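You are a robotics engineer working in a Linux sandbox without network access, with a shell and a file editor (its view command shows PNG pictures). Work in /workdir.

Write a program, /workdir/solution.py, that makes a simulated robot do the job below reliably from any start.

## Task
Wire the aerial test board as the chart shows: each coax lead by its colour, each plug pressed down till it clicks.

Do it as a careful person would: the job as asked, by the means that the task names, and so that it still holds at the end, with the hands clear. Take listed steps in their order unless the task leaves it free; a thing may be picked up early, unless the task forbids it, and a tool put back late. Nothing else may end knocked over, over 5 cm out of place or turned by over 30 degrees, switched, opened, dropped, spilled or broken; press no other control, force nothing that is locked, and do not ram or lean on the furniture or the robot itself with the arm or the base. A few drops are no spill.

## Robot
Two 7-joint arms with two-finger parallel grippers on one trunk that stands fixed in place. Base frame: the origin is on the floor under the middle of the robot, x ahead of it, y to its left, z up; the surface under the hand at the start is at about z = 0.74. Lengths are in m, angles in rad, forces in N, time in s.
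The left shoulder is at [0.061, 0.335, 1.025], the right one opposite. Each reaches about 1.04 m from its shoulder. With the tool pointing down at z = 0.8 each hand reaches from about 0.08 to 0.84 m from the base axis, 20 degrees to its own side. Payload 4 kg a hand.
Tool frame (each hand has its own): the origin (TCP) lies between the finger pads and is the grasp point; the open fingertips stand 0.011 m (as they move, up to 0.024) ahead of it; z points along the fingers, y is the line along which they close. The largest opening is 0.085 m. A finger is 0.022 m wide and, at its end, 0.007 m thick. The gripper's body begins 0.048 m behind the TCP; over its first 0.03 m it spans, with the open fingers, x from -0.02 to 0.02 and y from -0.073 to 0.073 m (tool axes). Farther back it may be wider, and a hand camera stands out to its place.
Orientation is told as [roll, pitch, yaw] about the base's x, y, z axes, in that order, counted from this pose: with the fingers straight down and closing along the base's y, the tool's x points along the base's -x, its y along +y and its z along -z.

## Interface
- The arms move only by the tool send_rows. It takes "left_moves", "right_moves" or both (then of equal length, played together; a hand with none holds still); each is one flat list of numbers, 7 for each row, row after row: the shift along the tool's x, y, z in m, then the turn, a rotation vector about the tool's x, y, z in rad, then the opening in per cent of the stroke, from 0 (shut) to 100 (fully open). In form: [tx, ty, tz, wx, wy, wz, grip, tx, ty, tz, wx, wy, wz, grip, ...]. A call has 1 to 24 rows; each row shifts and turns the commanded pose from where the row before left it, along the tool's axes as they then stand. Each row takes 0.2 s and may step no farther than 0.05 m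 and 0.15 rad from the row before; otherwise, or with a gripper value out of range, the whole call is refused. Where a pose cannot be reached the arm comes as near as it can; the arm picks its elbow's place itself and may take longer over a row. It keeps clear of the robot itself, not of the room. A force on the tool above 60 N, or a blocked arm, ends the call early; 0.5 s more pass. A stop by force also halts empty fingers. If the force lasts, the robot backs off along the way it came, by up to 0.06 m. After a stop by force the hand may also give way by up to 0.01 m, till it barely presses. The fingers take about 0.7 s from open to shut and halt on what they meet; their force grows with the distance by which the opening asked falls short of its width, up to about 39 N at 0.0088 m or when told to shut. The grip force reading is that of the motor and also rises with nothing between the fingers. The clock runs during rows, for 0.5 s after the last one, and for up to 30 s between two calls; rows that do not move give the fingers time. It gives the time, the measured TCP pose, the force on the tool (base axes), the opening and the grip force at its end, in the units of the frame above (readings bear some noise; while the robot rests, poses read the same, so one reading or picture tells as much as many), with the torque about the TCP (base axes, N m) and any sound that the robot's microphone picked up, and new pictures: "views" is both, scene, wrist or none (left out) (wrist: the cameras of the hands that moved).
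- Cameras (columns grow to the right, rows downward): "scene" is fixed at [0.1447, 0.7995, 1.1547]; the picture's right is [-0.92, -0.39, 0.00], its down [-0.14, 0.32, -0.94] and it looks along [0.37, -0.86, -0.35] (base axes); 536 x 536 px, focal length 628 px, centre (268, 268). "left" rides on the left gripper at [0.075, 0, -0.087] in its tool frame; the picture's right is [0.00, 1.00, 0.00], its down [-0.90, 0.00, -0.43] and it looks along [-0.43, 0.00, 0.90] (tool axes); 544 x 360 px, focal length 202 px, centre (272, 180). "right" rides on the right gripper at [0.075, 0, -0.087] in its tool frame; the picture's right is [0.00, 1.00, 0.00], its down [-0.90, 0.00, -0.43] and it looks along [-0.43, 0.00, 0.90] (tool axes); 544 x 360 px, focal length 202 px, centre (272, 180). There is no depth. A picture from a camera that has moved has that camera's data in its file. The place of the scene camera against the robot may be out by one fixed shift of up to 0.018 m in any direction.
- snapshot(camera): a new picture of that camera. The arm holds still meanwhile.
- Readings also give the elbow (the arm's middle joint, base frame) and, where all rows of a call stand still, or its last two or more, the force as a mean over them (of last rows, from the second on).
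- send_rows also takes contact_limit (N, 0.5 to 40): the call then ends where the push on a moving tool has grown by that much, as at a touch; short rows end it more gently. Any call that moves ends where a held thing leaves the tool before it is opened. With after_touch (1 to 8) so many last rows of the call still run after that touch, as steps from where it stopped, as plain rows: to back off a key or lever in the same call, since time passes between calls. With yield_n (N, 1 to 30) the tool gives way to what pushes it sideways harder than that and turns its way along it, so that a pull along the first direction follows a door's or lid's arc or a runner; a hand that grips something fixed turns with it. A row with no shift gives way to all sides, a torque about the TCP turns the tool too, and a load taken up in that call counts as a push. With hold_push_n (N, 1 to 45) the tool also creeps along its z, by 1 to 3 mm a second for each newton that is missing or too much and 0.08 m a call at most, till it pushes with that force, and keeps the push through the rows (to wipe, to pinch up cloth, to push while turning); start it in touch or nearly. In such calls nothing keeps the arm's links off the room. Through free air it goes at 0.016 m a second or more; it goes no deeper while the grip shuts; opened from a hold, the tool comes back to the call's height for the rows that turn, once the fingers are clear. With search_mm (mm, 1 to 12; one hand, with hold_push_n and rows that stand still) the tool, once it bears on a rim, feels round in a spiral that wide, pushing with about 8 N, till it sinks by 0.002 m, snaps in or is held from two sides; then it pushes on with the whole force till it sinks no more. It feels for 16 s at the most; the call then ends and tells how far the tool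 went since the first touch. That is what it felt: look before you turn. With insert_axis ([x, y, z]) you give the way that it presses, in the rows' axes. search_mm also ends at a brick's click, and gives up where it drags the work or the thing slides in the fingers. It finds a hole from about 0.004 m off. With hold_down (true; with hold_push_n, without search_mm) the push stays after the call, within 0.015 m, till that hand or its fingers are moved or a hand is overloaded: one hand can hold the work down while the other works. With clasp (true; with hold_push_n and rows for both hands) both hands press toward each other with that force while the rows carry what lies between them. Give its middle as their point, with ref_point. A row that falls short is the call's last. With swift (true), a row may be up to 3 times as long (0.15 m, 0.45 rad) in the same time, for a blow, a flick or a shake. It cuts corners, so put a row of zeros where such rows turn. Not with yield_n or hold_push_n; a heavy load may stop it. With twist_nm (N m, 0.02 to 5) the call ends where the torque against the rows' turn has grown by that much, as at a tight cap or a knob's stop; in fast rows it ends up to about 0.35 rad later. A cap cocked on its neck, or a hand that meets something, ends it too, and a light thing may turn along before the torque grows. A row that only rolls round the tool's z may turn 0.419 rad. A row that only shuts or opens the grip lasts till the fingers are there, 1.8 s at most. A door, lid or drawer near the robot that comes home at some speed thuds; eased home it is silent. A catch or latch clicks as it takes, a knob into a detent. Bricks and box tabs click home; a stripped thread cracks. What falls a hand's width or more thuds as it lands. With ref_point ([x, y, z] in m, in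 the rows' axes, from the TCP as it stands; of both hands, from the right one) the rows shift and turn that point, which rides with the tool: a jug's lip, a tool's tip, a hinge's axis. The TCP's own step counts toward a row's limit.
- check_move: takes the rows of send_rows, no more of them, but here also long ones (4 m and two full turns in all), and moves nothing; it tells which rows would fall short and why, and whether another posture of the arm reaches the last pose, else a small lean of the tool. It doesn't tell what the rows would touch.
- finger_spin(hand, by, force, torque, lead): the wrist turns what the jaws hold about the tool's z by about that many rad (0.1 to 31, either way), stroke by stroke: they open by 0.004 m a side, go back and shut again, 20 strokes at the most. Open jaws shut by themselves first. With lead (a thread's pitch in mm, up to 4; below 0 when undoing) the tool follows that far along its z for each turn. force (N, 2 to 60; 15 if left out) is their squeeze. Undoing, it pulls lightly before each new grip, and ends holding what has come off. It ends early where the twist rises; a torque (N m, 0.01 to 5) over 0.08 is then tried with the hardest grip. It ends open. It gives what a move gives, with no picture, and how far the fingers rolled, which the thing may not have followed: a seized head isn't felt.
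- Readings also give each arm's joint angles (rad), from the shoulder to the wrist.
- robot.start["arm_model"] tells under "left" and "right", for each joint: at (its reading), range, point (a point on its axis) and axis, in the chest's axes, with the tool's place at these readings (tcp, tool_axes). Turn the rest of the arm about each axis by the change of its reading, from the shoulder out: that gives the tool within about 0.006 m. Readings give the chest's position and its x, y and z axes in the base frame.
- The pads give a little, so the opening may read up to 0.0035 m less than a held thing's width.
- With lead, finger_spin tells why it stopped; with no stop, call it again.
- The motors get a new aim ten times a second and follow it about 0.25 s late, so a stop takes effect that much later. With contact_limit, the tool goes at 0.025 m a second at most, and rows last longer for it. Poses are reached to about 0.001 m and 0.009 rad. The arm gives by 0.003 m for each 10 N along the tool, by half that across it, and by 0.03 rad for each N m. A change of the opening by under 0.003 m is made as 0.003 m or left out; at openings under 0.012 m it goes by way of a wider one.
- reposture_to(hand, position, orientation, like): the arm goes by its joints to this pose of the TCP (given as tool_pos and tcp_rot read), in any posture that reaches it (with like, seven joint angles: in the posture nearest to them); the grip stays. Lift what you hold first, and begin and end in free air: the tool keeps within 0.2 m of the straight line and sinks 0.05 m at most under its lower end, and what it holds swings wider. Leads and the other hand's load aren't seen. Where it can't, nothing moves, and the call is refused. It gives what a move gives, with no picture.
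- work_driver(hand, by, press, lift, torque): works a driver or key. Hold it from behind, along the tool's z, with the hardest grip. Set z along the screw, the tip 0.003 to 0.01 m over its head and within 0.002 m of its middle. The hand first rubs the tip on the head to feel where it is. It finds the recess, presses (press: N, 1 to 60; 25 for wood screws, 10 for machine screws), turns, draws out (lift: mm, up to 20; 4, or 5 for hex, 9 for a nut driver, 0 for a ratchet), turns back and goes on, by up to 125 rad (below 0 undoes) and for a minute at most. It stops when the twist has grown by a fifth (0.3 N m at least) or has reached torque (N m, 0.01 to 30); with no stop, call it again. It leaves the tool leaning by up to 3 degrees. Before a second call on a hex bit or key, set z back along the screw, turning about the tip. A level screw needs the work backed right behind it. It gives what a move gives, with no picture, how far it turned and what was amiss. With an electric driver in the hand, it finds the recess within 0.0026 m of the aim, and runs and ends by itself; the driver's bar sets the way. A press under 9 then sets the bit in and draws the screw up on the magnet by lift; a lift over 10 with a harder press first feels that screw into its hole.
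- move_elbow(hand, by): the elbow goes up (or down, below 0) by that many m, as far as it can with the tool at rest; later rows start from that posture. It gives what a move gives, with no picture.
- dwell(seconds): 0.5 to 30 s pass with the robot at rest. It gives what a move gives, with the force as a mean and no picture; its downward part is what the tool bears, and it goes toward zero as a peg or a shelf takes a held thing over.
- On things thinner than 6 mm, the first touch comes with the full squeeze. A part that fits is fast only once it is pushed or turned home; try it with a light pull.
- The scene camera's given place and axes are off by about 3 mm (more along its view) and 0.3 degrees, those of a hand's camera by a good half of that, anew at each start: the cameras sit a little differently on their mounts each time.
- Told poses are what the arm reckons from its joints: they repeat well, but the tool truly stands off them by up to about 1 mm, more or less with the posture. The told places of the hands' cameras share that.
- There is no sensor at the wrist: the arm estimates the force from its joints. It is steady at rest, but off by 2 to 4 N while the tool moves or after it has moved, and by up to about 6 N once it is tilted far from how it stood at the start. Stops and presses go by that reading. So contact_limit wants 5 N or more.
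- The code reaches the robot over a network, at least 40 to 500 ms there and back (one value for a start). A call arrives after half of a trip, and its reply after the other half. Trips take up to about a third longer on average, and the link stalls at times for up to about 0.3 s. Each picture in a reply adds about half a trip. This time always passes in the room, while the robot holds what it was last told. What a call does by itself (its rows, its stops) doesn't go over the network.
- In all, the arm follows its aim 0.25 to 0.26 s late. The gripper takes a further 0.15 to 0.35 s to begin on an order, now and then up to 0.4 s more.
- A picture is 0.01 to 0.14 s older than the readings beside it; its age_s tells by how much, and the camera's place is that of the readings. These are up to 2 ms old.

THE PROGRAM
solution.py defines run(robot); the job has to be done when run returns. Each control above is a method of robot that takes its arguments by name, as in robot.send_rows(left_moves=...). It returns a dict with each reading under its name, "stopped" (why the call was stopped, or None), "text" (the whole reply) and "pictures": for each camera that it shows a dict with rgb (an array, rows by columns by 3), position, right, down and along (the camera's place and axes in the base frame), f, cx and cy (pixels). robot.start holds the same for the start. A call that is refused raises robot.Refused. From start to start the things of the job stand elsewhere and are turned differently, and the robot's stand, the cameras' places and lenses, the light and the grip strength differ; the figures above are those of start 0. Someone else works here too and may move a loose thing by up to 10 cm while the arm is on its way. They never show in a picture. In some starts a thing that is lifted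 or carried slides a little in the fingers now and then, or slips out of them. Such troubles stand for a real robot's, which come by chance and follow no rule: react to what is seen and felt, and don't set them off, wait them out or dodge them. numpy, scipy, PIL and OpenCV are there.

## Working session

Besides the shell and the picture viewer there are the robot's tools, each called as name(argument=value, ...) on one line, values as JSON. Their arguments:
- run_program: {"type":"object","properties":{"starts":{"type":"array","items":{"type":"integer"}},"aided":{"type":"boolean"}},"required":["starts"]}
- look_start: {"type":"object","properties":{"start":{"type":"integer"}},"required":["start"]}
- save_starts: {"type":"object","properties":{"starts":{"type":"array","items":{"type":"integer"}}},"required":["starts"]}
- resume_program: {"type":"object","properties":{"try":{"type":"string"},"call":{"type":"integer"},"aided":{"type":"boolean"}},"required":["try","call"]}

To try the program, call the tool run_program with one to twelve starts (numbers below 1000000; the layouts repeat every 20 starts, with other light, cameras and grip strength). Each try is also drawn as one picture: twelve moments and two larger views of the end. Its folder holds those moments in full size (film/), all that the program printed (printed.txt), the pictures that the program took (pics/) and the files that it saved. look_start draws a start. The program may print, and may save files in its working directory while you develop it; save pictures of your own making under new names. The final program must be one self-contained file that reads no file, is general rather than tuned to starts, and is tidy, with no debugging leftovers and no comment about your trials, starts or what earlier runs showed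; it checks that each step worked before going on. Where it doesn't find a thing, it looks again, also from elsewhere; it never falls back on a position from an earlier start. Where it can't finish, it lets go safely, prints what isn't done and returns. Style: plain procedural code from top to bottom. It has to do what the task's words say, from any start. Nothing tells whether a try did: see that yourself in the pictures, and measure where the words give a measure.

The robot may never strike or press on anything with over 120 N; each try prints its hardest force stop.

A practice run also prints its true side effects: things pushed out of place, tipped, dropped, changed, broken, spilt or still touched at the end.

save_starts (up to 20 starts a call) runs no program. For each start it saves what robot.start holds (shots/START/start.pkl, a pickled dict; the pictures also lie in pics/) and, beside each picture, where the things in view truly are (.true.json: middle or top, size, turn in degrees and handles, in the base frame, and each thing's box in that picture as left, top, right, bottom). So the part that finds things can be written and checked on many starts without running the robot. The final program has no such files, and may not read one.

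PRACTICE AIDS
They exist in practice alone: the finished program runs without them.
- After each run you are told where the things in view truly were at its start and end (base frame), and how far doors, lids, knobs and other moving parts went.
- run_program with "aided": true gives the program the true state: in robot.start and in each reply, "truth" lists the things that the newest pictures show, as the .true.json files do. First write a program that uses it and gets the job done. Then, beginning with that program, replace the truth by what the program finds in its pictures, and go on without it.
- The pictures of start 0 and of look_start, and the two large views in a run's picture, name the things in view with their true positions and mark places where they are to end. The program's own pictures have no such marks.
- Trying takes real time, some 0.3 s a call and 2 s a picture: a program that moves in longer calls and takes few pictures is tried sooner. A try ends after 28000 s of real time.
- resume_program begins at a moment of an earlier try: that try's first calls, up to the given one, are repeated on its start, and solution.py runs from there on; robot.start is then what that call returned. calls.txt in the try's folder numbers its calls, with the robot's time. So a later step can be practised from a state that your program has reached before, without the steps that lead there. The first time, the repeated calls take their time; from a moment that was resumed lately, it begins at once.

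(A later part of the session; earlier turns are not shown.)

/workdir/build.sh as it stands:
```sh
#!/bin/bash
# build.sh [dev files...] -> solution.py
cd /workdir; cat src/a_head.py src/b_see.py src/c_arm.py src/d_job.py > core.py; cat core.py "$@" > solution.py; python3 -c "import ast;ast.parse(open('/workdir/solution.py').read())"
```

```bash
cd /workdir && sed -n 371,720p src/d_job.py
```

```text
            stance = hover
        move(job, plan.hand, stance, STROKE)
        views.append(snapshot(job, plan.hand))
    axis = plan.plug.axis
    plug = fit_plug(views, [bench_mask(job, view, colour) for view in views], plan.plug.middle,
                    [(bearing(axis), -np.arcsin(axis[2]))])
    if not plug or plug.score < 0.6 or np.linalg.norm(plug.middle - plan.plug.middle) > 0.012 or plug.axis @ axis < 0.9:
        raise RuntimeError("the plug no longer lies where it was seen")
    plan.plug = plug
    if -plug.axis[2] < np.sin(STEEP):
        plan.side += wrap(grasp_yaws(plug)[0] - plan.side)


def make_room(job, plan, grasp):
    """Push aside what lies against a plug: open the fingers where they have met it, then astride the cord behind the plug."""
    behind, wide = shifted(grasp, 0.029 * heading(plan.side)), np.vstack([HAND_BALLS, finger_balls(0.06)])
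    if min(clearance(job, plan.hand, carried(wide, *pose_of(stance))) for stance in (grasp, behind)) > 0:
        lean_down(job, plan.hand, np.zeros((6, 3)), 0.06, hold_push_n=5)
        move(job, plan.hand, shifted(grasp, 0.03 * UP), 0.06)
        move(job, plan.hand, shifted(behind, 0.02 * UP), 0.014, still=4)
        move(job, plan.hand, behind, 0.014, contact_limit=8)
        lean_down(job, plan.hand, np.zeros((6, 3)), 0.06, hold_push_n=5)
        move(job, plan.hand, shifted(behind, 0.03 * UP), 0.06)


def pick_up(job, plan):
    """From over the plug, grip it and lift it a little: off the table, or out of its socket."""
    hand, grasp, source = plan.hand, grasp_stance(plan.plug, plan.lean, plan.side), plan.plug.socket
    move(job, hand, grasp_stance(plan.plug, plan.lean, plan.side, HOVER - 0.01), plan.gap, still=2)
    move(job, hand, grasp_stance(plan.plug, plan.lean, plan.side, 0.02), plan.gap)
    if not move(job, hand, grasp, plan.gap, contact_limit=10):
        if source is None:
            make_room(job, plan, grasp)
        raise RuntimeError("something was in the fingers' way")
    set_fingers(job, hand, 0, 6)
    if not holds_plug(job, hand):
        raise RuntimeError("the plug was not gripped cleanly")
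    pops = job.pops
    move(job, hand, shifted(grasp, 0.04 * UP), 0, step=0.008)
    if source and (job.pops > pops or holds_plug(job, hand)):
        job.seated.discard(source)
        job.home.discard(source)
    check_grip(job, hand)


def slide_in_hand(job, colour, plan):
    """How far the held plug has slid toward its tip, as far as the hand's camera can tell."""
    check_grip(job, plan.hand)
    view, (position, axes) = snapshot(job, plan.hand), measured_pose(job, plan.hand)
    upright = holding(plan.lean, np.zeros(3), np.pi / 2, 0)
    into_hand = axes @ pose_of(upright)[1].T
    shift, score = plug_shift(view, colour, position + into_hand @ (PLUG_MIDDLE * UP - upright[:3]), into_hand @ -UP)
    if score < 0.2:
        return 0
    if not -0.013 < shift < 0.012:
        raise RuntimeError("the plug does not sit rightly in the fingers")
    return shift


def push_down(job, hand, depth, force):
    """Go straight down, slowly, till the push has grown by this force.  Returns the hand's height."""
    move(job, hand, shifted(aimed_stance(job, hand), -depth * UP), 0, step=0.0015, contact_limit=force)
    job.aims[hand] = measured_pose(job, hand)
    return job.aims[hand][0][2]


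def lean_down(job, hand, shifts, gap, **options):
    """Make these shifts while the hand bears straight down.  Returns the hand's height."""
    axes = job.aims[hand][1]
    rows = [[*(shift @ axes), 0, 0, 0, 100 * gap / STROKE] for shift in shifts]
    take_note(job, hand, job.robot.send_rows(**{hand + "_moves": np.ravel(rows).tolist()}, insert_axis=(-UP @ axes).tolist(), **options), None)
    return job.aims[hand][0][2]


def place_hand(job, hand, stance):
    """Go to a stance close by, wherever the last push has left the hand."""
    if not swing(job, hand, pose_of(stance), joints(job, hand)):
        move(job, hand, stance, job.reply[hand + "_finger_gap"] * (not holds_plug(job, hand)))


def at_neck(job, name, lean, yaw):
    """The stance with the fingers' lowest edge at the neck of a plug that stands unclicked in a socket."""
    pitch = lean - np.pi / 2
    return np.r_[socket_top(job, name) + NECK_HEIGHT * UP - tool_axes(0, pitch, yaw) @ (FINGER_CORNER * [-1, 1, 1]), pitch, yaw]


def height_in_socket(job, hand, colour, name):
    """How far over its seat the hand's camera sees a plug in a socket, or None."""
    shift, score = plug_shift(snapshot(job, hand), colour, seated_middle(job, name) + CATCH * UP, -UP)
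    return CATCH - shift if score > 0.45 else None


def push_by_neck(job, hand, name, neck, ahead):
    """Bear on the shoulder of a plug that has stuck askew, leaning so far ahead, and sway it till it stands straight and clicks."""
    clicks = job.clicks
    place_hand(job, hand, shifted(neck, ahead * heading(neck[4])))
    if set_fingers(job, hand, 0, 6) < 0.012:
        height = lean_down(job, hand, np.zeros((5, 3)), 0, hold_push_n=23)
        for sway in np.copysign(1, ahead) * np.array(SWAYS):
            for _ in range(8):
                way = neck[:3] + turned(UP, neck[4]) @ np.r_[sway, 0] - job.aims[hand][0]
                way[2] = 0
                if (job.clicks > clicks or height < neck[2] - 0.013 or np.linalg.norm(way) < 0.001
                        or job.reply[hand + "_ft_force"] @ unit(way) < -9):
                    break
                height = lean_down(job, hand, np.outer([0.001, 0.001, 0], unit(way)), 0, hold_push_n=23)
        lean_down(job, hand, np.zeros((2, 3)), 0.012, hold_push_n=6)
    if job.clicks > clicks:
        job.home.add(name)


def push_by_barrel(job, hand, stance):
    """Push a held plug that has entered its socket.  The arm gives way forward under the push, so the hand leans back."""
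    clicks = job.clicks
    for ahead in PUSH_OFFSETS:
        height = job.aims[hand][0][2]
        if job.clicks == clicks and height > stance[2] - 0.014:
            place_hand(job, hand, np.r_[(stance[:3] + ahead * heading(stance[4]))[:2], height, stance[3:]])
            push_down(job, hand, height - stance[2] + 0.028, 25)


def press_home(job, colour, plan):
    """Put the held plug into its socket, by feel if need be, and push till it clicks."""
    hand, clicks = plan.hand, job.clicks
    for width in (3, 5, 8):
        place_hand(job, hand, shifted(plan.goal, 0.018 * UP))
        if np.linalg.norm((measured_pose(job, hand)[0] - plan.goal[:3])[:2]) > 0.004:
            raise RuntimeError(f"the {hand} arm does not reach the socket")
        rim = shifted(plan.goal, slide_in_hand(job, colour, plan) * UP)
        move(job, hand, shifted(rim, 0.005 * UP), 0, step=0.005, contact_limit=8)
        if push_down(job, hand, 0.018, 8) > rim[2] - 0.0035 and holds_plug(job, hand):
            lean_down(job, hand, np.zeros((5, 3)), 0, hold_push_n=9, search_mm=width)
        check_grip(job, hand)
        found = job.aims[hand][0] - rim[:3]
        if found[2] < -0.002 and np.linalg.norm(found[:2]) < 0.008 and job.clicks == clicks:
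            push_by_barrel(job, hand, shifted(rim, found * [0.4, 0.4, 0]))
            if job.clicks == clicks and found[2] < -0.0035 and np.linalg.norm(found[:2]) < 0.0035:
                if (height_in_socket(job, hand, colour, plan.socket) or 0) < CATCH + 0.003:
                    break
        if job.clicks > clicks:
            break
        move(job, hand, shifted(aimed_stance(job, hand), 0.02 * UP), 0, step=0.008)
    else:
        raise RuntimeError("the plug did not go into its socket")
    job.seated.add(plan.socket)
    if job.clicks > clicks:
        job.home.add(plan.socket)
    else:
        ahead = np.clip((job.aims[hand][0] - plan.goal[:3]) @ heading(plan.goal[4]) + 0.0015, -0.004, 0.005)
        set_fingers(job, hand, 0.023, 5)
        push_by_neck(job, hand, plan.socket, at_neck(job, plan.socket, plan.lean, plan.goal[4]), ahead)


def press_again(job, colour, name, chance):
    """Look closely at a plug that stands in its socket unclicked, and push it down."""
    costs = [(cost + chance(), hand, lean, yaw) for hand in HANDS for lean in LEANS for yaw, cost in
             zip(YAWS, seat_costs(without(job, name), hand, lean, name))]
    for cost, hand, lean, yaw in sorted(costs)[:20]:
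        neck = at_neck(job, name, lean, yaw)
        postures = route_postures(job, hand, route([drawn_back(neck, HOVER), neck]), False)
        if np.isfinite(cost) and postures is not None:
            break
    else:
        raise RuntimeError(f"no hand reaches the plug in {name}")
    take_turn(job, hand)
    travel(job, hand, drawn_back(neck, HOVER), postures[0])
    try:
        move(job, hand, drawn_back(neck, HOVER - 0.01), 0.032, still=2)
        move(job, hand, neck, 0.032, contact_limit=8)
        seen = height_in_socket(job, hand, colour, name)
        if seen is None or seen > 2.5 * CATCH:
            job.seated.remove(name)
        else:
            push_by_neck(job, hand, name, neck, 0.001)
    finally:
        let_go(job, hand, 0.032)
    if name not in job.home:
        raise RuntimeError(f"the plug in {name} did not click")


def put_down(job, plan):
    """Lay a held plug on the table again: a first plug on the landing place, a second where it lay."""
    here, corners = aimed_stance(job, plan.hand), carry_corners(job, plan)
    nearest = np.argmin([np.linalg.norm(corner[:3] - here[:3]) for corner in corners])
    here[4] = corners[nearest][4] + wrap(here[4] - corners[nearest][4])
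    way = corners[nearest::-1]
    if plan.landing is not None:
        way = [corners[nearest], corners[-2], holding(plan.lean, plan.landing + (0.04 + PLUG_RADIUS) * UP, 0, corners[-1][4])]
    follow(job, plan.hand, [here] + way)
    move(job, plan.hand, shifted(way[-1], -0.038 * UP), 0, contact_limit=8)


def carry_out(job, colour, plan):
    """Go to the planned plug, grip it, bring it to its goal and leave it there."""
    take_turn(job, plan.hand)
    travel(job, plan.hand, high_over(plan), plan.posture)
    if plan.plug.socket is None:
        job.hints[colour] = [np.r_[plan.plug.middle[:2], TABLE]]
        sight_plug(job, colour, plan)
    try:
        pick_up(job, plan)
        job.bends.pop(colour, None)
        follow(job, plan.hand, carry_corners(job, plan))
        if plan.landing is not None:
            if plan.plug.socket is None:
                job.bends[colour] = plan.goal[4] + plan.bend
            job.landed[colour].append(plan.landing)
            job.hints[colour] = [np.r_[(0.6 * plan.landing + 0.4 * plan.goal[:3])[:2], TABLE]]
        if plan.socket:
            press_home(job, colour, plan)
        else:
            move(job, plan.hand, shifted(plan.goal, 0.002 * UP), 0, contact_limit=8)
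    except RuntimeError:
        if holds_plug(job, plan.hand):
            put_down(job, plan)
        job.hints[colour] = [np.r_[job.aims[plan.hand][0][:2], TABLE]] + job.hints[colour]
        raise
    finally:
        let_go(job, plan.hand, plan.gap)


def seat_again(job, colour, name, clutter, chance):
    """Draw the plug out of a socket and seat it afresh; a loose second plug is set down anew on the way.

    That needs the way in which the cord bends.  Where it is not known, the lead is laid out on the table instead."""
    plug = SimpleNamespace(middle=seated_middle(job, name) + CATCH * (name not in job.home) * UP, axis=-UP, score=1.0, socket=name)
    known = colour in job.bends or job.seated.issuperset(job.wiring[colour])
    for goals in (socket_goals, table_goals) if known else (table_goals, socket_goals):
        plan = choose_plan(without(job, name), colour, [plug], goals(without(job, name), colour, clutter, chance), clutter, chance)
        if plan:
            return carry_out(job, colour, plan)
    raise RuntimeError(f"no hand can take the plug in {name}")


def advance_lead(job, colour, stuck, chance):
    """Seat one more plug of a lead.  If there is no way to, or if that has failed again and again, lay the lead anew."""
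    anchors = [name for name in job.wiring[colour] if name in job.seated]
    for name in set(anchors) - job.home:
        return seat_again(job, colour, name, {}, chance) if stuck else press_again(job, colour, name, chance)
    plugs, clutter = survey(job, colour, 4 if anchors else 10)
    plan = plugs and not stuck and choose_plan(job, colour, plugs, socket_goals(job, colour, clutter, chance), clutter, chance)
    if not plan and anchors:
        return seat_again(job, colour, anchors[0], clutter, chance)
    if not plugs:
        raise RuntimeError("no loose plug was found")
    plan = plan or choose_plan(job, colour, plugs, table_goals(job, colour, clutter, chance), clutter, chance)
    if not plan:
        raise RuntimeError("no hand can take a plug")
    carry_out(job, colour, plan)


def apparent_heights(job):
    """How far over their seats the plugs are seen, from both sides and from above.  Plugs that are gone are left out."""
    views, heights = [], {}
    for side in (1, -1, 0):
        for u, pitch in ((-0.13, -0.55), (-0.11, -0.4), (-0.09, -0.2)) if side else ((-0.03, 0),):
            eye = to_base(job.board, (u, 0.16 * side, 0.19 if side else 0.36))
            try:
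                views.append((side, look(job, HANDS[side < 0], eye, pitch, job.board[2] - 0.5 * side)))
                break
            except RuntimeError:
                continue
    for colour, ends in job.wiring.items():
        for name in job.seated.intersection(ends):
            fits = [(side, *plug_shift(view, colour, seated_middle(job, name), -UP)) for side, view in views]
            if any(score > 0.45 for _, _, score in fits) or all(socket_pixel(view, socket_top(job, name)) is None for _, view in views):
                heights[name] = np.mean([-shift for side, shift, score in fits if side and score > 0.6] or CATCH / 2)
    return heights


def take_stock(job):
    """Each click is a plug gone home and each pop one come out.  After a pop, look which plug it was."""
    if len(job.home) > job.clicks - job.pops:
        heights = apparent_heights(job)
        job.seated, job.home = set(heights), job.home.intersection(heights)
        while len(job.home) > max(0, job.clicks - job.pops):
            job.doubted.append(max(job.home, key=lambda name: heights[name] - CATCH * job.doubted.count(name)))
            job.home.remove(job.doubted[-1])
    if len(job.seated) == job.clicks - job.pops:
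        job.home = set(job.seated)


def unwired(job, colour):
    return [name for name in job.wiring[colour] if name not in job.home]


def wire_lead(job, colour, dice):
    failures = 0
    for attempt in range(9):
        take_stock(job)
        if not unwired(job, colour):
            return
        try:
            advance_lead(job, colour, failures % 3 == 2, lambda: 0.7 * max(0, attempt - 1) * dice.random())
            failures = 0
        except (RuntimeError, ValueError) as trouble:
            print(f"{colour} lead: {trouble}")
            failures += 1


def lead_order(job):
    """From right to left, first the leads to the back row, then those that arch over them along the front row."""
    places = {colour: np.array([SOCKETS[name] for name in ends]) for colour, ends in job.wiring.items()}
    return sorted(places, key=lambda colour: (-places[colour][:, 0].max(), places[colour][:, 1].min()))


def wire_board(job):
    dice = np.random.default_rng(0)
    for _ in range(4):
        for colour in lead_order(job):
            wire_lead(job, colour, dice)
        clear_hands(job)
        take_stock(job)
        if len(job.home) == len(SOCKETS):
            return


def clear_hands(job):
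    for hand in HANDS:
        try:
            rest(job, hand)
        except RuntimeError as trouble:
            print(trouble)


def run(robot):
    job = SimpleNamespace(robot=robot, reply=robot.start, clicks=0, pops=0, seated=set(), home=set(), doubted=[],
                          wiring={}, hints={}, bends={}, landed={colour: [] for colour in HUES},
                          arms={hand: arm_model(robot.start, hand) for hand in HANDS},
                          mounts={hand: np.zeros(6) for hand in HANDS},
                          board=np.array([0.45, 0.0, 0.0]), chart=np.array([0.65, 0.0, 0.0]))
    job.aims = {hand: measured_pose(job, hand) for hand in HANDS}
    job.idle = {hand: arm_balls(job.arms[hand], joints(job, hand)[None])[0] for hand in HANDS}
    try:
        views = find_board(job)
        read_chart(job)
        job.hints = {colour: plug_spots(job, views, colour) for colour in HUES}
        wire_board(job)
    except RuntimeError as trouble:
        print(f"stopped: {trouble}")
    clear_hands(job)
    missing = [f"{colour} to {name}" for colour in job.wiring for name in unwired(job, colour)]
    if missing or not job.wiring:
        print("not done:", ", ".join(missing) or "no lead is wired")
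    else:
        print("done: all leads are wired as the chart shows, and every plug has clicked")
```

```bash
cd /workdir && ./build.sh dev.py && tail -5 solution.py && ls runs | tail -8 && cat pp.py | head -40
```

```text
    job.home = getattr(job, 'home', None) or job.seated - set(getattr(job, 'raised', ())); job.doubted = []; job.pops = job.clicks - len(job.home); job.bends = {k: v for k, v in job.bends.items() if k in HUES}; wire_board(job); [rest(job, h) for h in HANDS]; print('left', [unwired(job, c) for c in job.wiring])
def run(robot):
    try: (_resume if RESUME else _run)(_Proxy(robot))
    except Exception: log(_tb.format_exc()); raise
    finally: log('END real %.0f' % (_time.time() - _S.t0))
037_start82
037_start87
037_start91
037_start93
038_start93
039_start87
040_start65
041_start68
import sys,re,glob,numpy as np
# per-plug summary: pp.py run... ; one line per advance_lead
SH={'amplifier ':'amp','earth block ':'ear','splitter ':'spl','source ':'src','meter ':'met'}
def arr(s): return np.array(s.split(),float)
W=lambda a:(a+180)%360-180
ONLYBAD='-b' in sys.argv
for a in [x for x in sys.argv[1:] if x[0]!='-']:
  for f in sorted(glob.glob(f'runs/{a}*/log.txt')):
    print('##',f.split('/')[1]);txt=open(f).read();prev=None
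    for blk in re.split(r'(?=\[ *[\d.]+ #\d+\] === SEAT)',txt)[1:]:
        m=re.match(r'\[ *[\d.]+ #(\d+)\] === SEAT (\w+)',blk);out=[f'#{m[1]} {m[2][:3]}'];c=m[2];bad=False
        n=len(re.findall(r'FOUND',blk));first=True
        for l in blk.split('\n'):
            if (m:=re.search(r'FOUND none',l)): out.append('-')
            elif (m:=re.search(r'FOUND \w+ \[(.*?)\] yaw (\S+) dip (\S+)',l)):
                if prev and prev[0]==c and first:
                    d=arr(m[1])[:2]-prev[1];out.append('[r%.2f b%+.0f t%+.0f d%s]'%(np.hypot(*d),W(np.degrees(np.arctan2(d[1],d[0]))-prev[2]),W(float(m[2])-prev[2]),m[3]));first=False
            elif 'PLAN NONE' in l: out.append('NONE');bad=True
            elif (m:=re.search(r'PLAN (\w)\w+ (.*?) tilt (\S+) cost (\S+) lean (\S+) gyaw (\S+) yaw (\S+) gap \S+ land (None|\[.*?\]).*bend (\S+) top ?(?:\[(.*?)\])?',l)):
                s=m[2]
                for k,v in SH.items(): s=s.replace(k,v)
                o=f'{m[1].upper()} {s.replace(" ","")} c{m[4]} {m[5]}/{m[6]}>{m[7]}';prev=None;o+={'1':'+','-1':'-'}.get(re.search(r'sense (\S+)',l+' sense 0')[1],'')
                if m[8]!='None' and m[10]:
                    d=arr(m[8][1:-1])-arr(m[10]);b=np.degrees(np.arctan2(d[1],d[0]));o+=' land%.0f nat%+.0f'%(b,W(float(m[7])+float(m[9])-b));prev=(c,arr(m[10]),b)
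                out.append(o)
            elif 'AGAIN' in l: out.append('AGAIN');bad=True
            elif (m:=re.search(r'SLIDE (\S+)',l)):
                if abs(float(m[1]))>3: out.append('s'+m[1])
            elif 'SHOVED' in l: out.append('SH');bad=True
            elif 'MAKEROOM' in l: out.append('ROOM')
            elif 'FEEL_' in l: out.append('F')
            elif 'ROCK_' in l: out.append('R')
            elif (m:=re.search(r'PRESSED off \[(.*?)\]',l)): out.append('UNCL' if 'UNCL' in l else 'OK%.0f'%arr(m[1])[2]);bad|='UNCL' in l
            elif 'REPRESS' in l: out.append(l[l.index('REPRESS'):]);bad=True
            elif (m:=re.search(r'PRINT (?:\w+ lead: )?(?:the )?(.*)',l)): out.append('!'+m[1][:32]);bad=True
            elif 'CHECKED' in l: out.append(l[l.index('CHECKED'):][:60])
            elif 'REFUSED' in l: out+=['REF']*(out[-1]!='REF');bad=True
            elif (m:=re.search(r'#(\d+)\].*(pop|thud|Error|left the tool|above 60|blocked)',l)): out.append(m[2]+'#'+m[1]);bad=True
        if bad or not ONLYBAD: print(' '.join(out))
```

run_program(starts=[124,127,130,132,134,136,137,139,121,122,133,135], aided=true)

```text
start 124: the program ran to its end; ended at 788 s after 371 calls; force stops 0; side effects: none; picture: runs/042_start124/film.png
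truly, at the start (base frame, m): yellow coax lead middle [0.531, 0.175, 0.743]; yellow coax plug middle [0.443, 0.226, 0.747], turned -108.0 degrees; yellow coax plug middle [0.43, 0.185, 0.747], turned -108.0 degrees; green coax lead middle [0.385, 0.144, 0.743]; green coax plug middle [0.282, 0.131, 0.747], turned -62.0 degrees; green coax plug middle [0.302, 0.092, 0.747], turned -62.0 degrees; red coax lead middle [0.353, 0.309, 0.743]; red coax plug middle [0.251, 0.317, 0.747], turned -82.0 degrees; red coax plug middle [0.257, 0.273, 0.747], turned -82.0 degrees; blue coax lead middle [0.545, -0.465, 0.745]; blue coax plug middle [0.451, -0.494, 0.747], turned -61.0 degrees; blue coax plug middle [0.458, -0.52, 0.747], turned -68.0 degrees; purple coax lead middle [0.545, -0.405, 0.745]; purple coax plug middle [0.445, -0.371, 0.747], turned -99.0 degrees; purple coax plug middle [0.448, -0.413, 0.747], turned -101.0 degrees; wiring chart middle [0.748, -0.142, 0.873], turned -96.0 degrees
truly, at the end (base frame, m): yellow coax lead middle [0.444, -0.075, 0.882]; yellow coax plug middle [0.5, -0.005, 0.812], turned 138.0 degrees; yellow coax plug middle [0.37, -0.089, 0.79], turned -105.0 degrees; green coax lead middle [0.389, -0.06, 0.867]; green coax plug middle [0.37, -0.136, 0.79], turned -112.0 degrees; green coax plug middle [0.37, 0.014, 0.798], turned -89.0 degrees; red coax lead middle [0.387, -0.112, 0.87]; red coax plug middle [0.371, -0.193, 0.794], turned -134.0 degrees; red coax plug middle [0.37, -0.032, 0.798], turned -73.0 degrees; blue coax lead middle [0.447, -0.213, 0.872]; blue coax plug middle [0.371, -0.239, 0.794], turned -144.0 degrees; blue coax plug middle [0.5, -0.143, 0.812], turned -129.0 degrees; purple coax lead middle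 [0.446, -0.26, 0.87]; purple coax plug middle [0.37, -0.285, 0.794], turned -154.0 degrees; purple coax plug middle [0.5, -0.193, 0.812], turned -110.0 degrees
done: all leads are wired as the chart shows, and every plug has clicked

start 127: the program ran to its end; ended at 1016 s after 503 calls; force stops 0; side effects: none; picture: runs/042_start127/film.png
truly, at the start (base frame, m): yellow coax lead middle [0.706, 0.278, 0.743]; yellow coax plug middle [0.61, 0.313, 0.747], turned -98.0 degrees; yellow coax plug middle [0.604, 0.27, 0.747], turned -98.0 degrees; green coax lead middle [0.557, 0.182, 0.743]; green coax plug middle [0.479, 0.236, 0.747], turned -125.0 degrees; green coax plug middle [0.453, 0.2, 0.747], turned -125.0 degrees; red coax lead middle [0.508, 0.446, 0.743]; red coax plug middle [0.413, 0.407, 0.747], turned -55.0 degrees; red coax plug middle [0.438, 0.371, 0.747], turned -55.0 degrees; blue coax lead middle [0.623, -0.371, 0.743]; blue coax plug middle [0.524, -0.347, 0.747], turned -91.0 degrees; blue coax plug middle [0.523, -0.391, 0.747], turned -91.0 degrees; purple coax lead middle [0.568, -0.317, 0.745]; purple coax plug middle [0.489, -0.264, 0.747], turned -123.0 degrees; purple coax plug middle [0.465, -0.3, 0.747], turned -123.0 degrees; wiring chart middle [0.857, -0.101, 0.873], turned -95.0 degrees
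truly, at the end (base frame, m): yellow coax lead middle [0.569, 0.095, 0.854]; yellow coax plug middle [0.52, 0.01, 0.79], turned -74.0 degrees; yellow coax plug middle [0.65, 0.095, 0.812], turned -15.0 degrees; green coax lead middle [0.521, 0.033, 0.875]; green coax plug middle [0.52, -0.036, 0.79], turned -58.0 degrees; green coax plug middle [0.52, 0.114, 0.799], turned -76.0 degrees; red coax lead middle [0.534, -0.012, 0.872]; red coax plug middle [0.52, -0.093, 0.794], turned -102.0 degrees; red coax plug middle [0.52, 0.068, 0.799], turned -76.0 degrees; blue coax lead middle [0.59, -0.115, 0.875]; blue coax plug middle [0.52, -0.139, 0.794], turned -121.0 degrees; blue coax plug middle [0.65, -0.043, 0.812], turned -132.0 degrees; purple coax lead middle [0.59, -0.144, 0.873]; purple coax plug middle [0.521, -0.185, 0.795], turned -129.0 degrees; purple coax plug middle [0.65, -0.093, 0.812], turned -114.0 degrees
yellow lead: the plug was not gripped cleanly
done: all leads are wired as the chart shows, and every plug has clicked

start 130: the program ran to its end; ended at 1067 s after 512 calls; force stops 0; side effects: none; picture: runs/042_start130/film.png
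truly, at the start (base frame, m): yellow coax lead middle [0.434, 0.159, 0.743]; yellow coax plug middle [0.345, 0.159, 0.747], turned -98.0 degrees; yellow coax plug middle [0.34, 0.116, 0.747], turned -98.0 degrees; green coax lead middle [0.606, 0.139, 0.743]; green coax plug middle [0.521, 0.193, 0.747], turned -112.0 degrees; green coax plug middle [0.505, 0.152, 0.747], turned -112.0 degrees; red coax lead middle [0.441, 0.286, 0.743]; red coax plug middle [0.34, 0.268, 0.747], turned -67.0 degrees; red coax plug middle [0.357, 0.227, 0.747], turned -67.0 degrees; blue coax lead middle [0.665, -0.433, 0.743]; blue coax plug middle [0.563, -0.436, 0.747], turned -76.0 degrees; blue coax plug middle [0.573, -0.478, 0.747], turned -76.0 degrees; purple coax lead middle [0.458, -0.346, 0.743]; purple coax plug middle [0.371, -0.295, 0.747], turned -108.0 degrees; purple coax plug middle [0.357, -0.337, 0.747], turned -108.0 degrees
truly, at the end (base frame, m): yellow coax lead middle [0.513, 0.006, 0.857]; yellow coax plug middle [0.47, -0.04, 0.79], turned -28.0 degrees; yellow coax plug middle [0.6, 0.045, 0.812], turned -44.0 degrees; green coax lead middle [0.48, -0.013, 0.873]; green coax plug middle [0.471, -0.086, 0.79], turned -116.0 degrees; green coax plug middle [0.47, 0.064, 0.8], turned -76.0 degrees; red coax lead middle [0.476, -0.059, 0.875]; red coax plug middle [0.47, -0.143, 0.794], turned -119.0 degrees; red coax plug middle [0.47, 0.018, 0.798], turned -65.0 degrees; blue coax lead middle [0.557, -0.179, 0.867]; blue coax plug middle [0.6, -0.093, 0.812], turned 170.0 degrees; blue coax plug middle [0.47, -0.189, 0.794], turned -134.0 degrees; purple coax lead middle [0.518, -0.155, 0.856]; purple coax plug middle [0.47, -0.235, 0.794], turned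 -139.0 degrees; purple coax plug middle [0.6, -0.143, 0.812], turned 57.0 degrees
blue lead: the plug did not go into its socket
blue lead: the plug slipped out of the fingers
done: all leads are wired as the chart shows, and every plug has clicked

start 132: the program ran to its end; ended at 978 s after 458 calls; force stops 0; side effects: none; picture: runs/042_start132/film.png
truly, at the start (base frame, m): yellow coax lead middle [0.534, 0.182, 0.743]; yellow coax plug middle [0.435, 0.206, 0.747], turned -91.0 degrees; yellow coax plug middle [0.434, 0.162, 0.747], turned -91.0 degrees; green coax lead middle [0.661, 0.138, 0.743]; green coax plug middle [0.569, 0.18, 0.747], turned -102.0 degrees; green coax plug middle [0.558, 0.137, 0.747], turned -101.0 degrees; red coax lead middle [0.51, 0.324, 0.743]; red coax plug middle [0.408, 0.314, 0.747], turned -71.0 degrees; red coax plug middle [0.422, 0.272, 0.747], turned -71.0 degrees; blue coax lead middle [0.527, -0.39, 0.745]; blue coax plug middle [0.428, -0.408, 0.748], turned -68.0 degrees; blue coax plug middle [0.444, -0.452, 0.747], turned -65.0 degrees; purple coax lead middle [0.492, -0.338, 0.745]; purple coax plug middle [0.417, -0.272, 0.747], turned -119.0 degrees; purple coax plug middle [0.394, -0.307, 0.747], turned -119.0 degrees
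truly, at the end (base frame, m): yellow coax lead middle [0.586, -0.015, 0.876]; yellow coax plug middle [0.52, -0.04, 0.79], turned -118.0 degrees; yellow coax plug middle [0.65, 0.045, 0.812], turned -59.0 degrees; green coax lead middle [0.535, -0.027, 0.875]; green coax plug middle [0.52, 0.064, 0.798], turned 133.0 degrees; green coax plug middle [0.52, -0.086, 0.79], turned -44.0 degrees; red coax lead middle [0.547, -0.059, 0.872]; red coax plug middle [0.52, 0.018, 0.798], turned 104.0 degrees; red coax plug middle [0.52, -0.143, 0.794], turned 121.0 degrees; blue coax lead middle [0.596, -0.162, 0.871]; blue coax plug middle [0.52, -0.189, 0.794], turned -121.0 degrees; blue coax plug middle [0.65, -0.093, 0.812], turned -140.0 degrees; purple coax lead middle [0.595, -0.208, 0.872]; purple coax plug middle [0.52, -0.235, 0.794], turned -124.0 degrees; purple coax plug middle [0.65, -0.143, 0.812], turned -125.0 degrees
red lead: the plug did not go into its socket
green lead: the left arm was stopped: stopped (left hand): the held thing left the tool; the commanded pose is now the measured one
done: all leads are wired as the chart shows, and every plug has clicked

start 134: the program ran to its end; ended at 868 s after 433 calls; force stops 0; side effects: none; picture: runs/042_start134/film.png
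truly, at the start (base frame, m): yellow coax lead middle [0.547, 0.369, 0.743]; yellow coax plug middle [0.443, 0.367, 0.747], turned -63.0 degrees; yellow coax plug middle [0.462, 0.328, 0.747], turned -63.0 degrees; green coax lead middle [0.579, 0.247, 0.743]; green coax plug middle [0.482, 0.28, 0.747], turned -96.0 degrees; green coax plug middle [0.478, 0.237, 0.747], turned -96.0 degrees; red coax lead middle [0.63, 0.407, 0.743]; red coax plug middle [0.546, 0.466, 0.747], turned -112.0 degrees; red coax plug middle [0.529, 0.425, 0.747], turned -112.0 degrees; blue coax lead middle [0.618, -0.332, 0.743]; blue coax plug middle [0.526, -0.288, 0.747], turned -103.0 degrees; blue coax plug middle [0.516, -0.331, 0.747], turned -103.0 degrees; purple coax lead middle [0.484, -0.223, 0.743]; purple coax plug middle [0.384, -0.245, 0.747], turned -65.0 degrees; purple coax plug middle [0.402, -0.285, 0.747], turned -65.0 degrees; wiring chart middle [0.817, -0.066, 0.873], turned -108.0 degrees
truly, at the end (base frame, m): yellow coax lead middle [0.544, 0.098, 0.887]; yellow coax plug middle [0.471, 0.06, 0.79], turned -121.0 degrees; yellow coax plug middle [0.6, 0.145, 0.812], turned -64.0 degrees; green coax lead middle [0.481, 0.08, 0.883]; green coax plug middle [0.47, 0.164, 0.798], turned 136.0 degrees; green coax plug middle [0.47, 0.014, 0.79], turned -53.0 degrees; red coax lead middle [0.484, 0.039, 0.871]; red coax plug middle [0.469, -0.043, 0.794], turned -125.0 degrees; red coax plug middle [0.47, 0.118, 0.798], turned -54.0 degrees; blue coax lead middle [0.548, -0.064, 0.869]; blue coax plug middle [0.47, -0.089, 0.794], turned -132.0 degrees; blue coax plug middle [0.6, 0.007, 0.812], turned -129.0 degrees; purple coax lead middle [0.547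, -0.109, 0.871]; purple coax plug middle [0.471, -0.135, 0.794], turned -112.0 degrees; purple coax plug middle [0.6, -0.043, 0.812], turned -121.0 degrees
blue lead: the plug did not go into its socket
done: all leads are wired as the chart shows, and every plug has clicked

start 136: the program ran to its end; ended at 839 s after 375 calls; force stops 0; side effects: none; picture: runs/042_start136/film.png
truly, at the start (base frame, m): yellow coax lead middle [0.536, 0.345, 0.743]; yellow coax plug middle [0.441, 0.381, 0.747], turned -98.0 degrees; yellow coax plug middle [0.434, 0.337, 0.747], turned -98.0 degrees; green coax lead middle [0.367, 0.233, 0.743]; green coax plug middle [0.266, 0.251, 0.747], turned -87.0 degrees; green coax plug middle [0.268, 0.207, 0.747], turned -87.0 degrees; red coax lead middle [0.525, 0.521, 0.743]; red coax plug middle [0.423, 0.509, 0.747], turned -71.0 degrees; red coax plug middle [0.438, 0.468, 0.747], turned -71.0 degrees; blue coax lead middle [0.372, -0.278, 0.743]; blue coax plug middle [0.275, -0.245, 0.747], turned -93.0 degrees; blue coax plug middle [0.272, -0.289, 0.747], turned -93.0 degrees; purple coax lead middle [0.508, -0.212, 0.743]; purple coax plug middle [0.406, -0.204, 0.747], turned -82.0 degrees; purple coax plug middle [0.413, -0.248, 0.747], turned -82.0 degrees; wiring chart middle [0.685, -0.095, 0.873], turned -98.0 degrees
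truly, at the end (base frame, m): yellow coax lead middle [0.439, 0.075, 0.877]; yellow coax plug middle [0.37, 0.06, 0.79], turned -100.0 degrees; yellow coax plug middle [0.5, 0.145, 0.812], turned -59.0 degrees; green coax lead middle [0.383, 0.081, 0.883]; green coax plug middle [0.371, 0.165, 0.798], turned 138.0 degrees; green coax plug middle [0.37, 0.014, 0.79], turned -52.0 degrees; red coax lead middle [0.398, 0.038, 0.869]; red coax plug middle [0.37, -0.043, 0.794], turned -134.0 degrees; red coax plug middle [0.37, 0.118, 0.798], turned -59.0 degrees; blue coax lead middle [0.446, -0.061, 0.873]; blue coax plug middle [0.37, -0.089, 0.794], turned -128.0 degrees; blue coax plug middle [0.5, 0.007, 0.812], turned -138.0 degrees; purple coax lead middle [0.447, -0.11, 0.87]; purple coax plug middle [0.371, -0.135, 0.794], turned -130.0 degrees; purple coax plug middle [0.5, -0.043, 0.812], turned -105.0 degrees
done: all leads are wired as the chart shows, and every plug has clicked

start 137: the program ran to its end; ended at 2783 s after 1461 calls; force stops 0; side effects: none; picture: runs/042_start137/film.png
truly, at the start (base frame, m): yellow coax lead middle [0.533, 0.3, 0.743]; yellow coax plug middle [0.434, 0.279, 0.747], turned -65.0 degrees; yellow coax plug middle [0.452, 0.239, 0.747], turned -65.0 degrees; green coax lead middle [0.519, 0.135, 0.743]; green coax plug middle [0.435, 0.188, 0.747], turned -116.0 degrees; green coax plug middle [0.415, 0.148, 0.747], turned -116.0 degrees; red coax lead middle [0.398, 0.305, 0.743]; red coax plug middle [0.299, 0.278, 0.747], turned -61.0 degrees; red coax plug middle [0.32, 0.239, 0.747], turned -62.0 degrees; blue coax lead middle [0.491, -0.415, 0.743]; blue coax plug middle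 [0.388, -0.416, 0.747], turned -71.0 degrees; blue coax plug middle [0.402, -0.457, 0.747], turned -72.0 degrees; purple coax lead middle [0.573, -0.358, 0.743]; purple coax plug middle [0.474, -0.336, 0.747], turned -90.0 degrees; purple coax plug middle [0.474, -0.38, 0.747], turned -90.0 degrees; wiring chart middle [0.782, -0.067, 0.873], turned -81.0 degrees
truly, at the end (base frame, m): yellow coax lead middle [0.477, 0.042, 0.835]; yellow coax plug middle [0.42, -0.04, 0.79], turned -66.0 degrees; yellow coax plug middle [0.55, 0.045, 0.812], turned -50.0 degrees; green coax lead middle [0.414, -0.021, 0.821]; green coax plug middle [0.42, 0.064, 0.798], turned 45.0 degrees; green coax plug middle [0.419, -0.086, 0.79], turned -8.0 degrees; red coax lead middle [0.407, -0.062, 0.81]; red coax plug middle [0.42, -0.143, 0.794], turned 139.0 degrees; red coax plug middle [0.42, 0.018, 0.798], turned 93.0 degrees; blue coax lead middle [0.49, -0.153, 0.88]; blue coax plug middle [0.42, -0.189, 0.794], turned -133.0 degrees; blue coax plug middle [0.55, -0.093, 0.812], turned -144.0 degrees; purple coax lead middle [0.47, -0.171, 0.867]; purple coax plug middle [0.42, -0.235, 0.794], turned -121.0 degrees; purple coax plug middle [0.55, -0.143, 0.812], turned 85.0 degrees
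red lead: something was in the fingers' way
red lead: the plug slipped out of the fingers
red lead: the plug in splitter IN did not click
green lead: the left arm was stopped: stopped (left hand): the held thing left the tool; the commanded pose is now the measured one
green lead: something was in the fingers' way
green lead: the plug in amplifier IN did not click
yellow lead: the plug no longer lies where it was seen
yellow lead: the plug was not gripped cleanly
done: all leads are wired as the chart shows, and every plug has clicked

start 139: the program ran to its end; ended at 723 s after 370 calls; force stops 0; side effects: none; picture: runs/042_start139/film.png
truly, at the start (base frame, m): yellow coax lead middle [0.583, 0.358, 0.743]; yellow coax plug middle [0.482, 0.359, 0.747], turned -78.0 degrees; yellow coax plug middle [0.491, 0.316, 0.747], turned -78.0 degrees; green coax lead middle [0.443, 0.233, 0.743]; green coax plug middle [0.352, 0.276, 0.747], turned -106.0 degrees; green coax plug middle [0.339, 0.234, 0.747], turned -106.0 degrees; red coax lead middle [0.418, 0.411, 0.743]; red coax plug middle [0.316, 0.424, 0.747], turned -85.0 degrees; red coax plug middle [0.32, 0.38, 0.747], turned -85.0 degrees; blue coax lead middle [0.587, -0.266, 0.743]; blue coax plug middle [0.493, -0.307, 0.747], turned -54.0 degrees; blue coax plug middle [0.519, -0.342, 0.747], turned -54.0 degrees; purple coax lead middle [0.47, -0.236, 0.743]; purple coax plug middle [0.372, -0.208, 0.747], turned -93.0 degrees; purple coax plug middle [0.369, -0.252, 0.747], turned -93.0 degrees; wiring chart middle [0.743, -0.073, 0.873], turned -89.0 degrees
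truly, at the end (base frame, m): yellow coax lead middle [0.49, 0.075, 0.877]; yellow coax plug middle [0.421, 0.061, 0.79], turned -85.0 degrees; yellow coax plug middle [0.55, 0.145, 0.812], turned -64.0 degrees; green coax lead middle [0.434, 0.082, 0.882]; green coax plug middle [0.42, 0.164, 0.798], turned 139.0 degrees; green coax plug middle [0.42, 0.014, 0.79], turned -57.0 degrees; red coax lead middle [0.447, 0.038, 0.869]; red coax plug middle [0.42, -0.043, 0.794], turned -131.0 degrees; red coax plug middle [0.42, 0.118, 0.798], turned -60.0 degrees; blue coax lead middle [0.488, -0.05, 0.883]; blue coax plug middle [0.42, -0.089, 0.794], turned -128.0 degrees; blue coax plug middle [0.55, 0.007, 0.812], turned -142.0 degrees; purple coax lead middle [0.478, -0.07, 0.876]; purple coax plug middle [0.421, -0.135, 0.794], turned -112.0 degrees; purple coax plug middle [0.55, -0.043, 0.812], turned 69.0 degrees
done: all leads are wired as the chart shows, and every plug has clicked

start 121: the program ran to its end; ended at 924 s after 467 calls; force stops 0; side effects: none; picture: runs/042_start121/film.png
truly, at the start (base frame, m): yellow coax lead middle [0.454, 0.315, 0.743]; yellow coax plug middle [0.354, 0.335, 0.747], turned -89.0 degrees; yellow coax plug middle [0.355, 0.291, 0.747], turned -89.0 degrees; green coax lead middle [0.516, 0.19, 0.743]; green coax plug middle [0.44, 0.253, 0.747], turned -124.0 degrees; green coax plug middle [0.415, 0.217, 0.747], turned -124.0 degrees; red coax lead middle [0.479, 0.444, 0.743]; red coax plug middle [0.377, 0.444, 0.747], turned -77.0 degrees; red coax plug middle [0.387, 0.401, 0.747], turned -77.0 degrees; blue coax lead middle [0.387, -0.272, 0.743]; blue coax plug middle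 [0.289, -0.243, 0.747], turned -95.0 degrees; blue coax plug middle [0.286, -0.286, 0.747], turned -95.0 degrees; purple coax lead middle [0.516, -0.265, 0.743]; purple coax plug middle [0.415, -0.28, 0.747], turned -68.0 degrees; purple coax plug middle [0.432, -0.32, 0.747], turned -70.0 degrees; wiring chart middle [0.736, -0.088, 0.873], turned -95.0 degrees
truly, at the end (base frame, m): yellow coax lead middle [0.491, 0.023, 0.874]; yellow coax plug middle [0.42, 0.01, 0.79], turned -96.0 degrees; yellow coax plug middle [0.55, 0.095, 0.812], turned -73.0 degrees; green coax lead middle [0.435, 0.036, 0.871]; green coax plug middle [0.421, -0.036, 0.79], turned -92.0 degrees; green coax plug middle [0.42, 0.114, 0.798], turned -76.0 degrees; red coax lead middle [0.448, -0.012, 0.868]; red coax plug middle [0.421, -0.093, 0.794], turned -124.0 degrees; red coax plug middle [0.42, 0.068, 0.798], turned -74.0 degrees; blue coax lead middle [0.495, -0.11, 0.874]; blue coax plug middle [0.42, -0.139, 0.794], turned -142.0 degrees; blue coax plug middle [0.55, -0.043, 0.812], turned -143.0 degrees; purple coax lead middle [0.496, -0.159, 0.871]; purple coax plug middle [0.42, -0.185, 0.794], turned -125.0 degrees; purple coax plug middle [0.55, -0.093, 0.812], turned -108.0 degrees
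red lead: something was in the fingers' way
done: all leads are wired as the chart shows, and every plug has clicked

start 122: the program ran to its end; ended at 1047 s after 527 calls; force stops 0; side effects: none; picture: runs/042_start122/film.png
truly, at the start (base frame, m): yellow coax lead middle [0.408, 0.193, 0.743]; yellow coax plug middle [0.308, 0.212, 0.747], turned -88.0 degrees; yellow coax plug middle [0.31, 0.168, 0.747], turned -88.0 degrees; green coax lead middle [0.609, 0.228, 0.743]; green coax plug middle [0.523, 0.264, 0.747], turned -91.0 degrees; green coax plug middle [0.523, 0.22, 0.747], turned -91.0 degrees; red coax lead middle [0.454, 0.438, 0.743]; red coax plug middle [0.352, 0.444, 0.747], turned -80.0 degrees; red coax plug middle [0.359, 0.4, 0.747], turned -81.0 degrees; blue coax lead middle [0.511, -0.38, 0.743]; blue coax plug middle [0.409, -0.386, 0.747], turned -74.0 degrees; blue coax plug middle [0.421, -0.428, 0.747], turned -74.0 degrees; purple coax lead middle [0.445, -0.296, 0.743]; purple coax plug middle [0.354, -0.251, 0.747], turned -104.0 degrees; purple coax plug middle [0.344, -0.293, 0.747], turned -104.0 degrees; wiring chart middle [0.765, 0.059, 0.873], turned -84.0 degrees
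truly, at the end (base frame, m): yellow coax lead middle [0.471, 0.055, 0.881]; yellow coax plug middle [0.55, 0.095, 0.812], turned 87.0 degrees; yellow coax plug middle [0.42, 0.01, 0.79], turned -137.0 degrees; green coax lead middle [0.439, 0.015, 0.836]; green coax plug middle [0.42, -0.036, 0.79], turned -148.0 degrees; green coax plug middle [0.42, 0.114, 0.798], turned -76.0 degrees; red coax lead middle [0.441, -0.014, 0.86]; red coax plug middle [0.42, -0.093, 0.794], turned -129.0 degrees; red coax plug middle [0.419, 0.067, 0.799], turned -74.0 degrees; blue coax lead middle [0.495, -0.112, 0.874]; blue coax plug middle [0.42, -0.139, 0.794], turned -135.0 degrees; blue coax plug middle [0.55, -0.043, 0.812], turned -125.0 degrees; purple coax lead middle [0.466, -0.109, 0.862]; purple coax plug middle [0.42, -0.185, 0.794], turned -135.0 degrees; purple coax plug middle [0.549, -0.093, 0.812], turned 69.0 degrees
green lead: the plug slipped out of the fingers
done: all leads are wired as the chart shows, and every plug has clicked

start 133: the program ran to its end; ended at 848 s after 404 calls; force stops 0; side effects: none; picture: runs/042_start133/film.png
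truly, at the start (base frame, m): yellow coax lead middle [0.399, 0.247, 0.743]; yellow coax plug middle [0.304, 0.283, 0.747], turned -98.0 degrees; yellow coax plug middle [0.297, 0.24, 0.747], turned -98.0 degrees; green coax lead middle [0.371, 0.166, 0.744]; green coax plug middle [0.292, 0.152, 0.747], turned -97.0 degrees; green coax plug middle [0.287, 0.108, 0.747], turned -97.0 degrees; red coax lead middle [0.487, 0.288, 0.744]; red coax plug middle [0.385, 0.296, 0.747], turned -82.0 degrees; red coax plug middle [0.391, 0.252, 0.748], turned -81.0 degrees; blue coax lead middle [0.645, -0.402, 0.743]; blue coax plug middle [0.553, -0.352, 0.747], turned -104.0 degrees; blue coax plug middle [0.541, -0.423, 0.747], turned -91.0 degrees; purple coax lead middle [0.52, -0.343, 0.743]; purple coax plug middle [0.451, -0.268, 0.747], turned -125.0 degrees; purple coax plug middle [0.426, -0.304, 0.747], turned -125.0 degrees; wiring chart middle [0.773, -0.084, 0.873], turned -81.0 degrees
truly, at the end (base frame, m): yellow coax lead middle [0.488, 0.025, 0.874]; yellow coax plug middle [0.42, 0.01, 0.79], turned -102.0 degrees; yellow coax plug middle [0.55, 0.095, 0.812], turned -74.0 degrees; green coax lead middle [0.392, 0.041, 0.866]; green coax plug middle [0.42, -0.036, 0.79], turned -47.0 degrees; green coax plug middle [0.42, 0.114, 0.798], turned -78.0 degrees; red coax lead middle [0.448, -0.012, 0.868]; red coax plug middle [0.42, -0.093, 0.794], turned -108.0 degrees; red coax plug middle [0.42, 0.068, 0.798], turned -76.0 degrees; blue coax lead middle [0.491, -0.104, 0.882]; blue coax plug middle [0.42, -0.139, 0.794], turned -132.0 degrees; blue coax plug middle [0.55, -0.043, 0.812], turned -145.0 degrees; purple coax lead middle [0.474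, -0.119, 0.874]; purple coax plug middle [0.42, -0.185, 0.794], turned -131.0 degrees; purple coax plug middle [0.55, -0.093, 0.812], turned 76.0 degrees
red lead: something was in the fingers' way
done: all leads are wired as the chart shows, and every plug has clicked

start 135: the program ran to its end; ended at 871 s after 377 calls; force stops 0; side effects: none; picture: runs/042_start135/film.png
truly, at the start (base frame, m): yellow coax lead middle [0.387, 0.226, 0.743]; yellow coax plug middle [0.295, 0.268, 0.747], turned -102.0 degrees; yellow coax plug middle [0.285, 0.225, 0.747], turned -102.0 degrees; green coax lead middle [0.512, 0.206, 0.743]; green coax plug middle [0.411, 0.23, 0.747], turned -89.0 degrees; green coax plug middle [0.415, 0.165, 0.747], turned -79.0 degrees; red coax lead middle [0.446, 0.417, 0.743]; red coax plug middle [0.344, 0.428, 0.747], turned -84.0 degrees; red coax plug middle [0.349, 0.385, 0.747], turned -84.0 degrees; blue coax lead middle [0.507, -0.463, 0.743]; blue coax plug middle [0.429, -0.397, 0.747], turned -118.0 degrees; blue coax plug middle [0.409, -0.436, 0.747], turned -118.0 degrees; purple coax lead middle [0.528, -0.322, 0.743]; purple coax plug middle [0.432, -0.29, 0.747], turned -96.0 degrees; purple coax plug middle [0.427, -0.334, 0.747], turned -96.0 degrees; wiring chart middle [0.719, -0.115, 0.873], turned -87.0 degrees
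truly, at the end (base frame, m): yellow coax lead middle [0.439, 0.026, 0.875]; yellow coax plug middle [0.37, 0.01, 0.79], turned -104.0 degrees; yellow coax plug middle [0.5, 0.095, 0.812], turned -64.0 degrees; green coax lead middle [0.384, 0.028, 0.88]; green coax plug middle [0.37, 0.114, 0.798], turned 135.0 degrees; green coax plug middle [0.37, -0.036, 0.79], turned -51.0 degrees; red coax lead middle [0.397, -0.011, 0.869]; red coax plug middle [0.37, -0.093, 0.794], turned -127.0 degrees; red coax plug middle [0.37, 0.068, 0.798], turned -66.0 degrees; blue coax lead middle [0.444, -0.109, 0.878]; blue coax plug middle [0.37, -0.139, 0.794], turned -136.0 degrees; blue coax plug middle [0.5, -0.043, 0.812], turned -156.0 degrees; purple coax lead middle [0.42, -0.11, 0.867]; purple coax plug middle [0.37, -0.185, 0.794], turned -128.0 degrees; purple coax plug middle [0.5, -0.093, 0.812], turned 83.0 degrees
done: all leads are wired as the chart shows, and every plug has clicked
```

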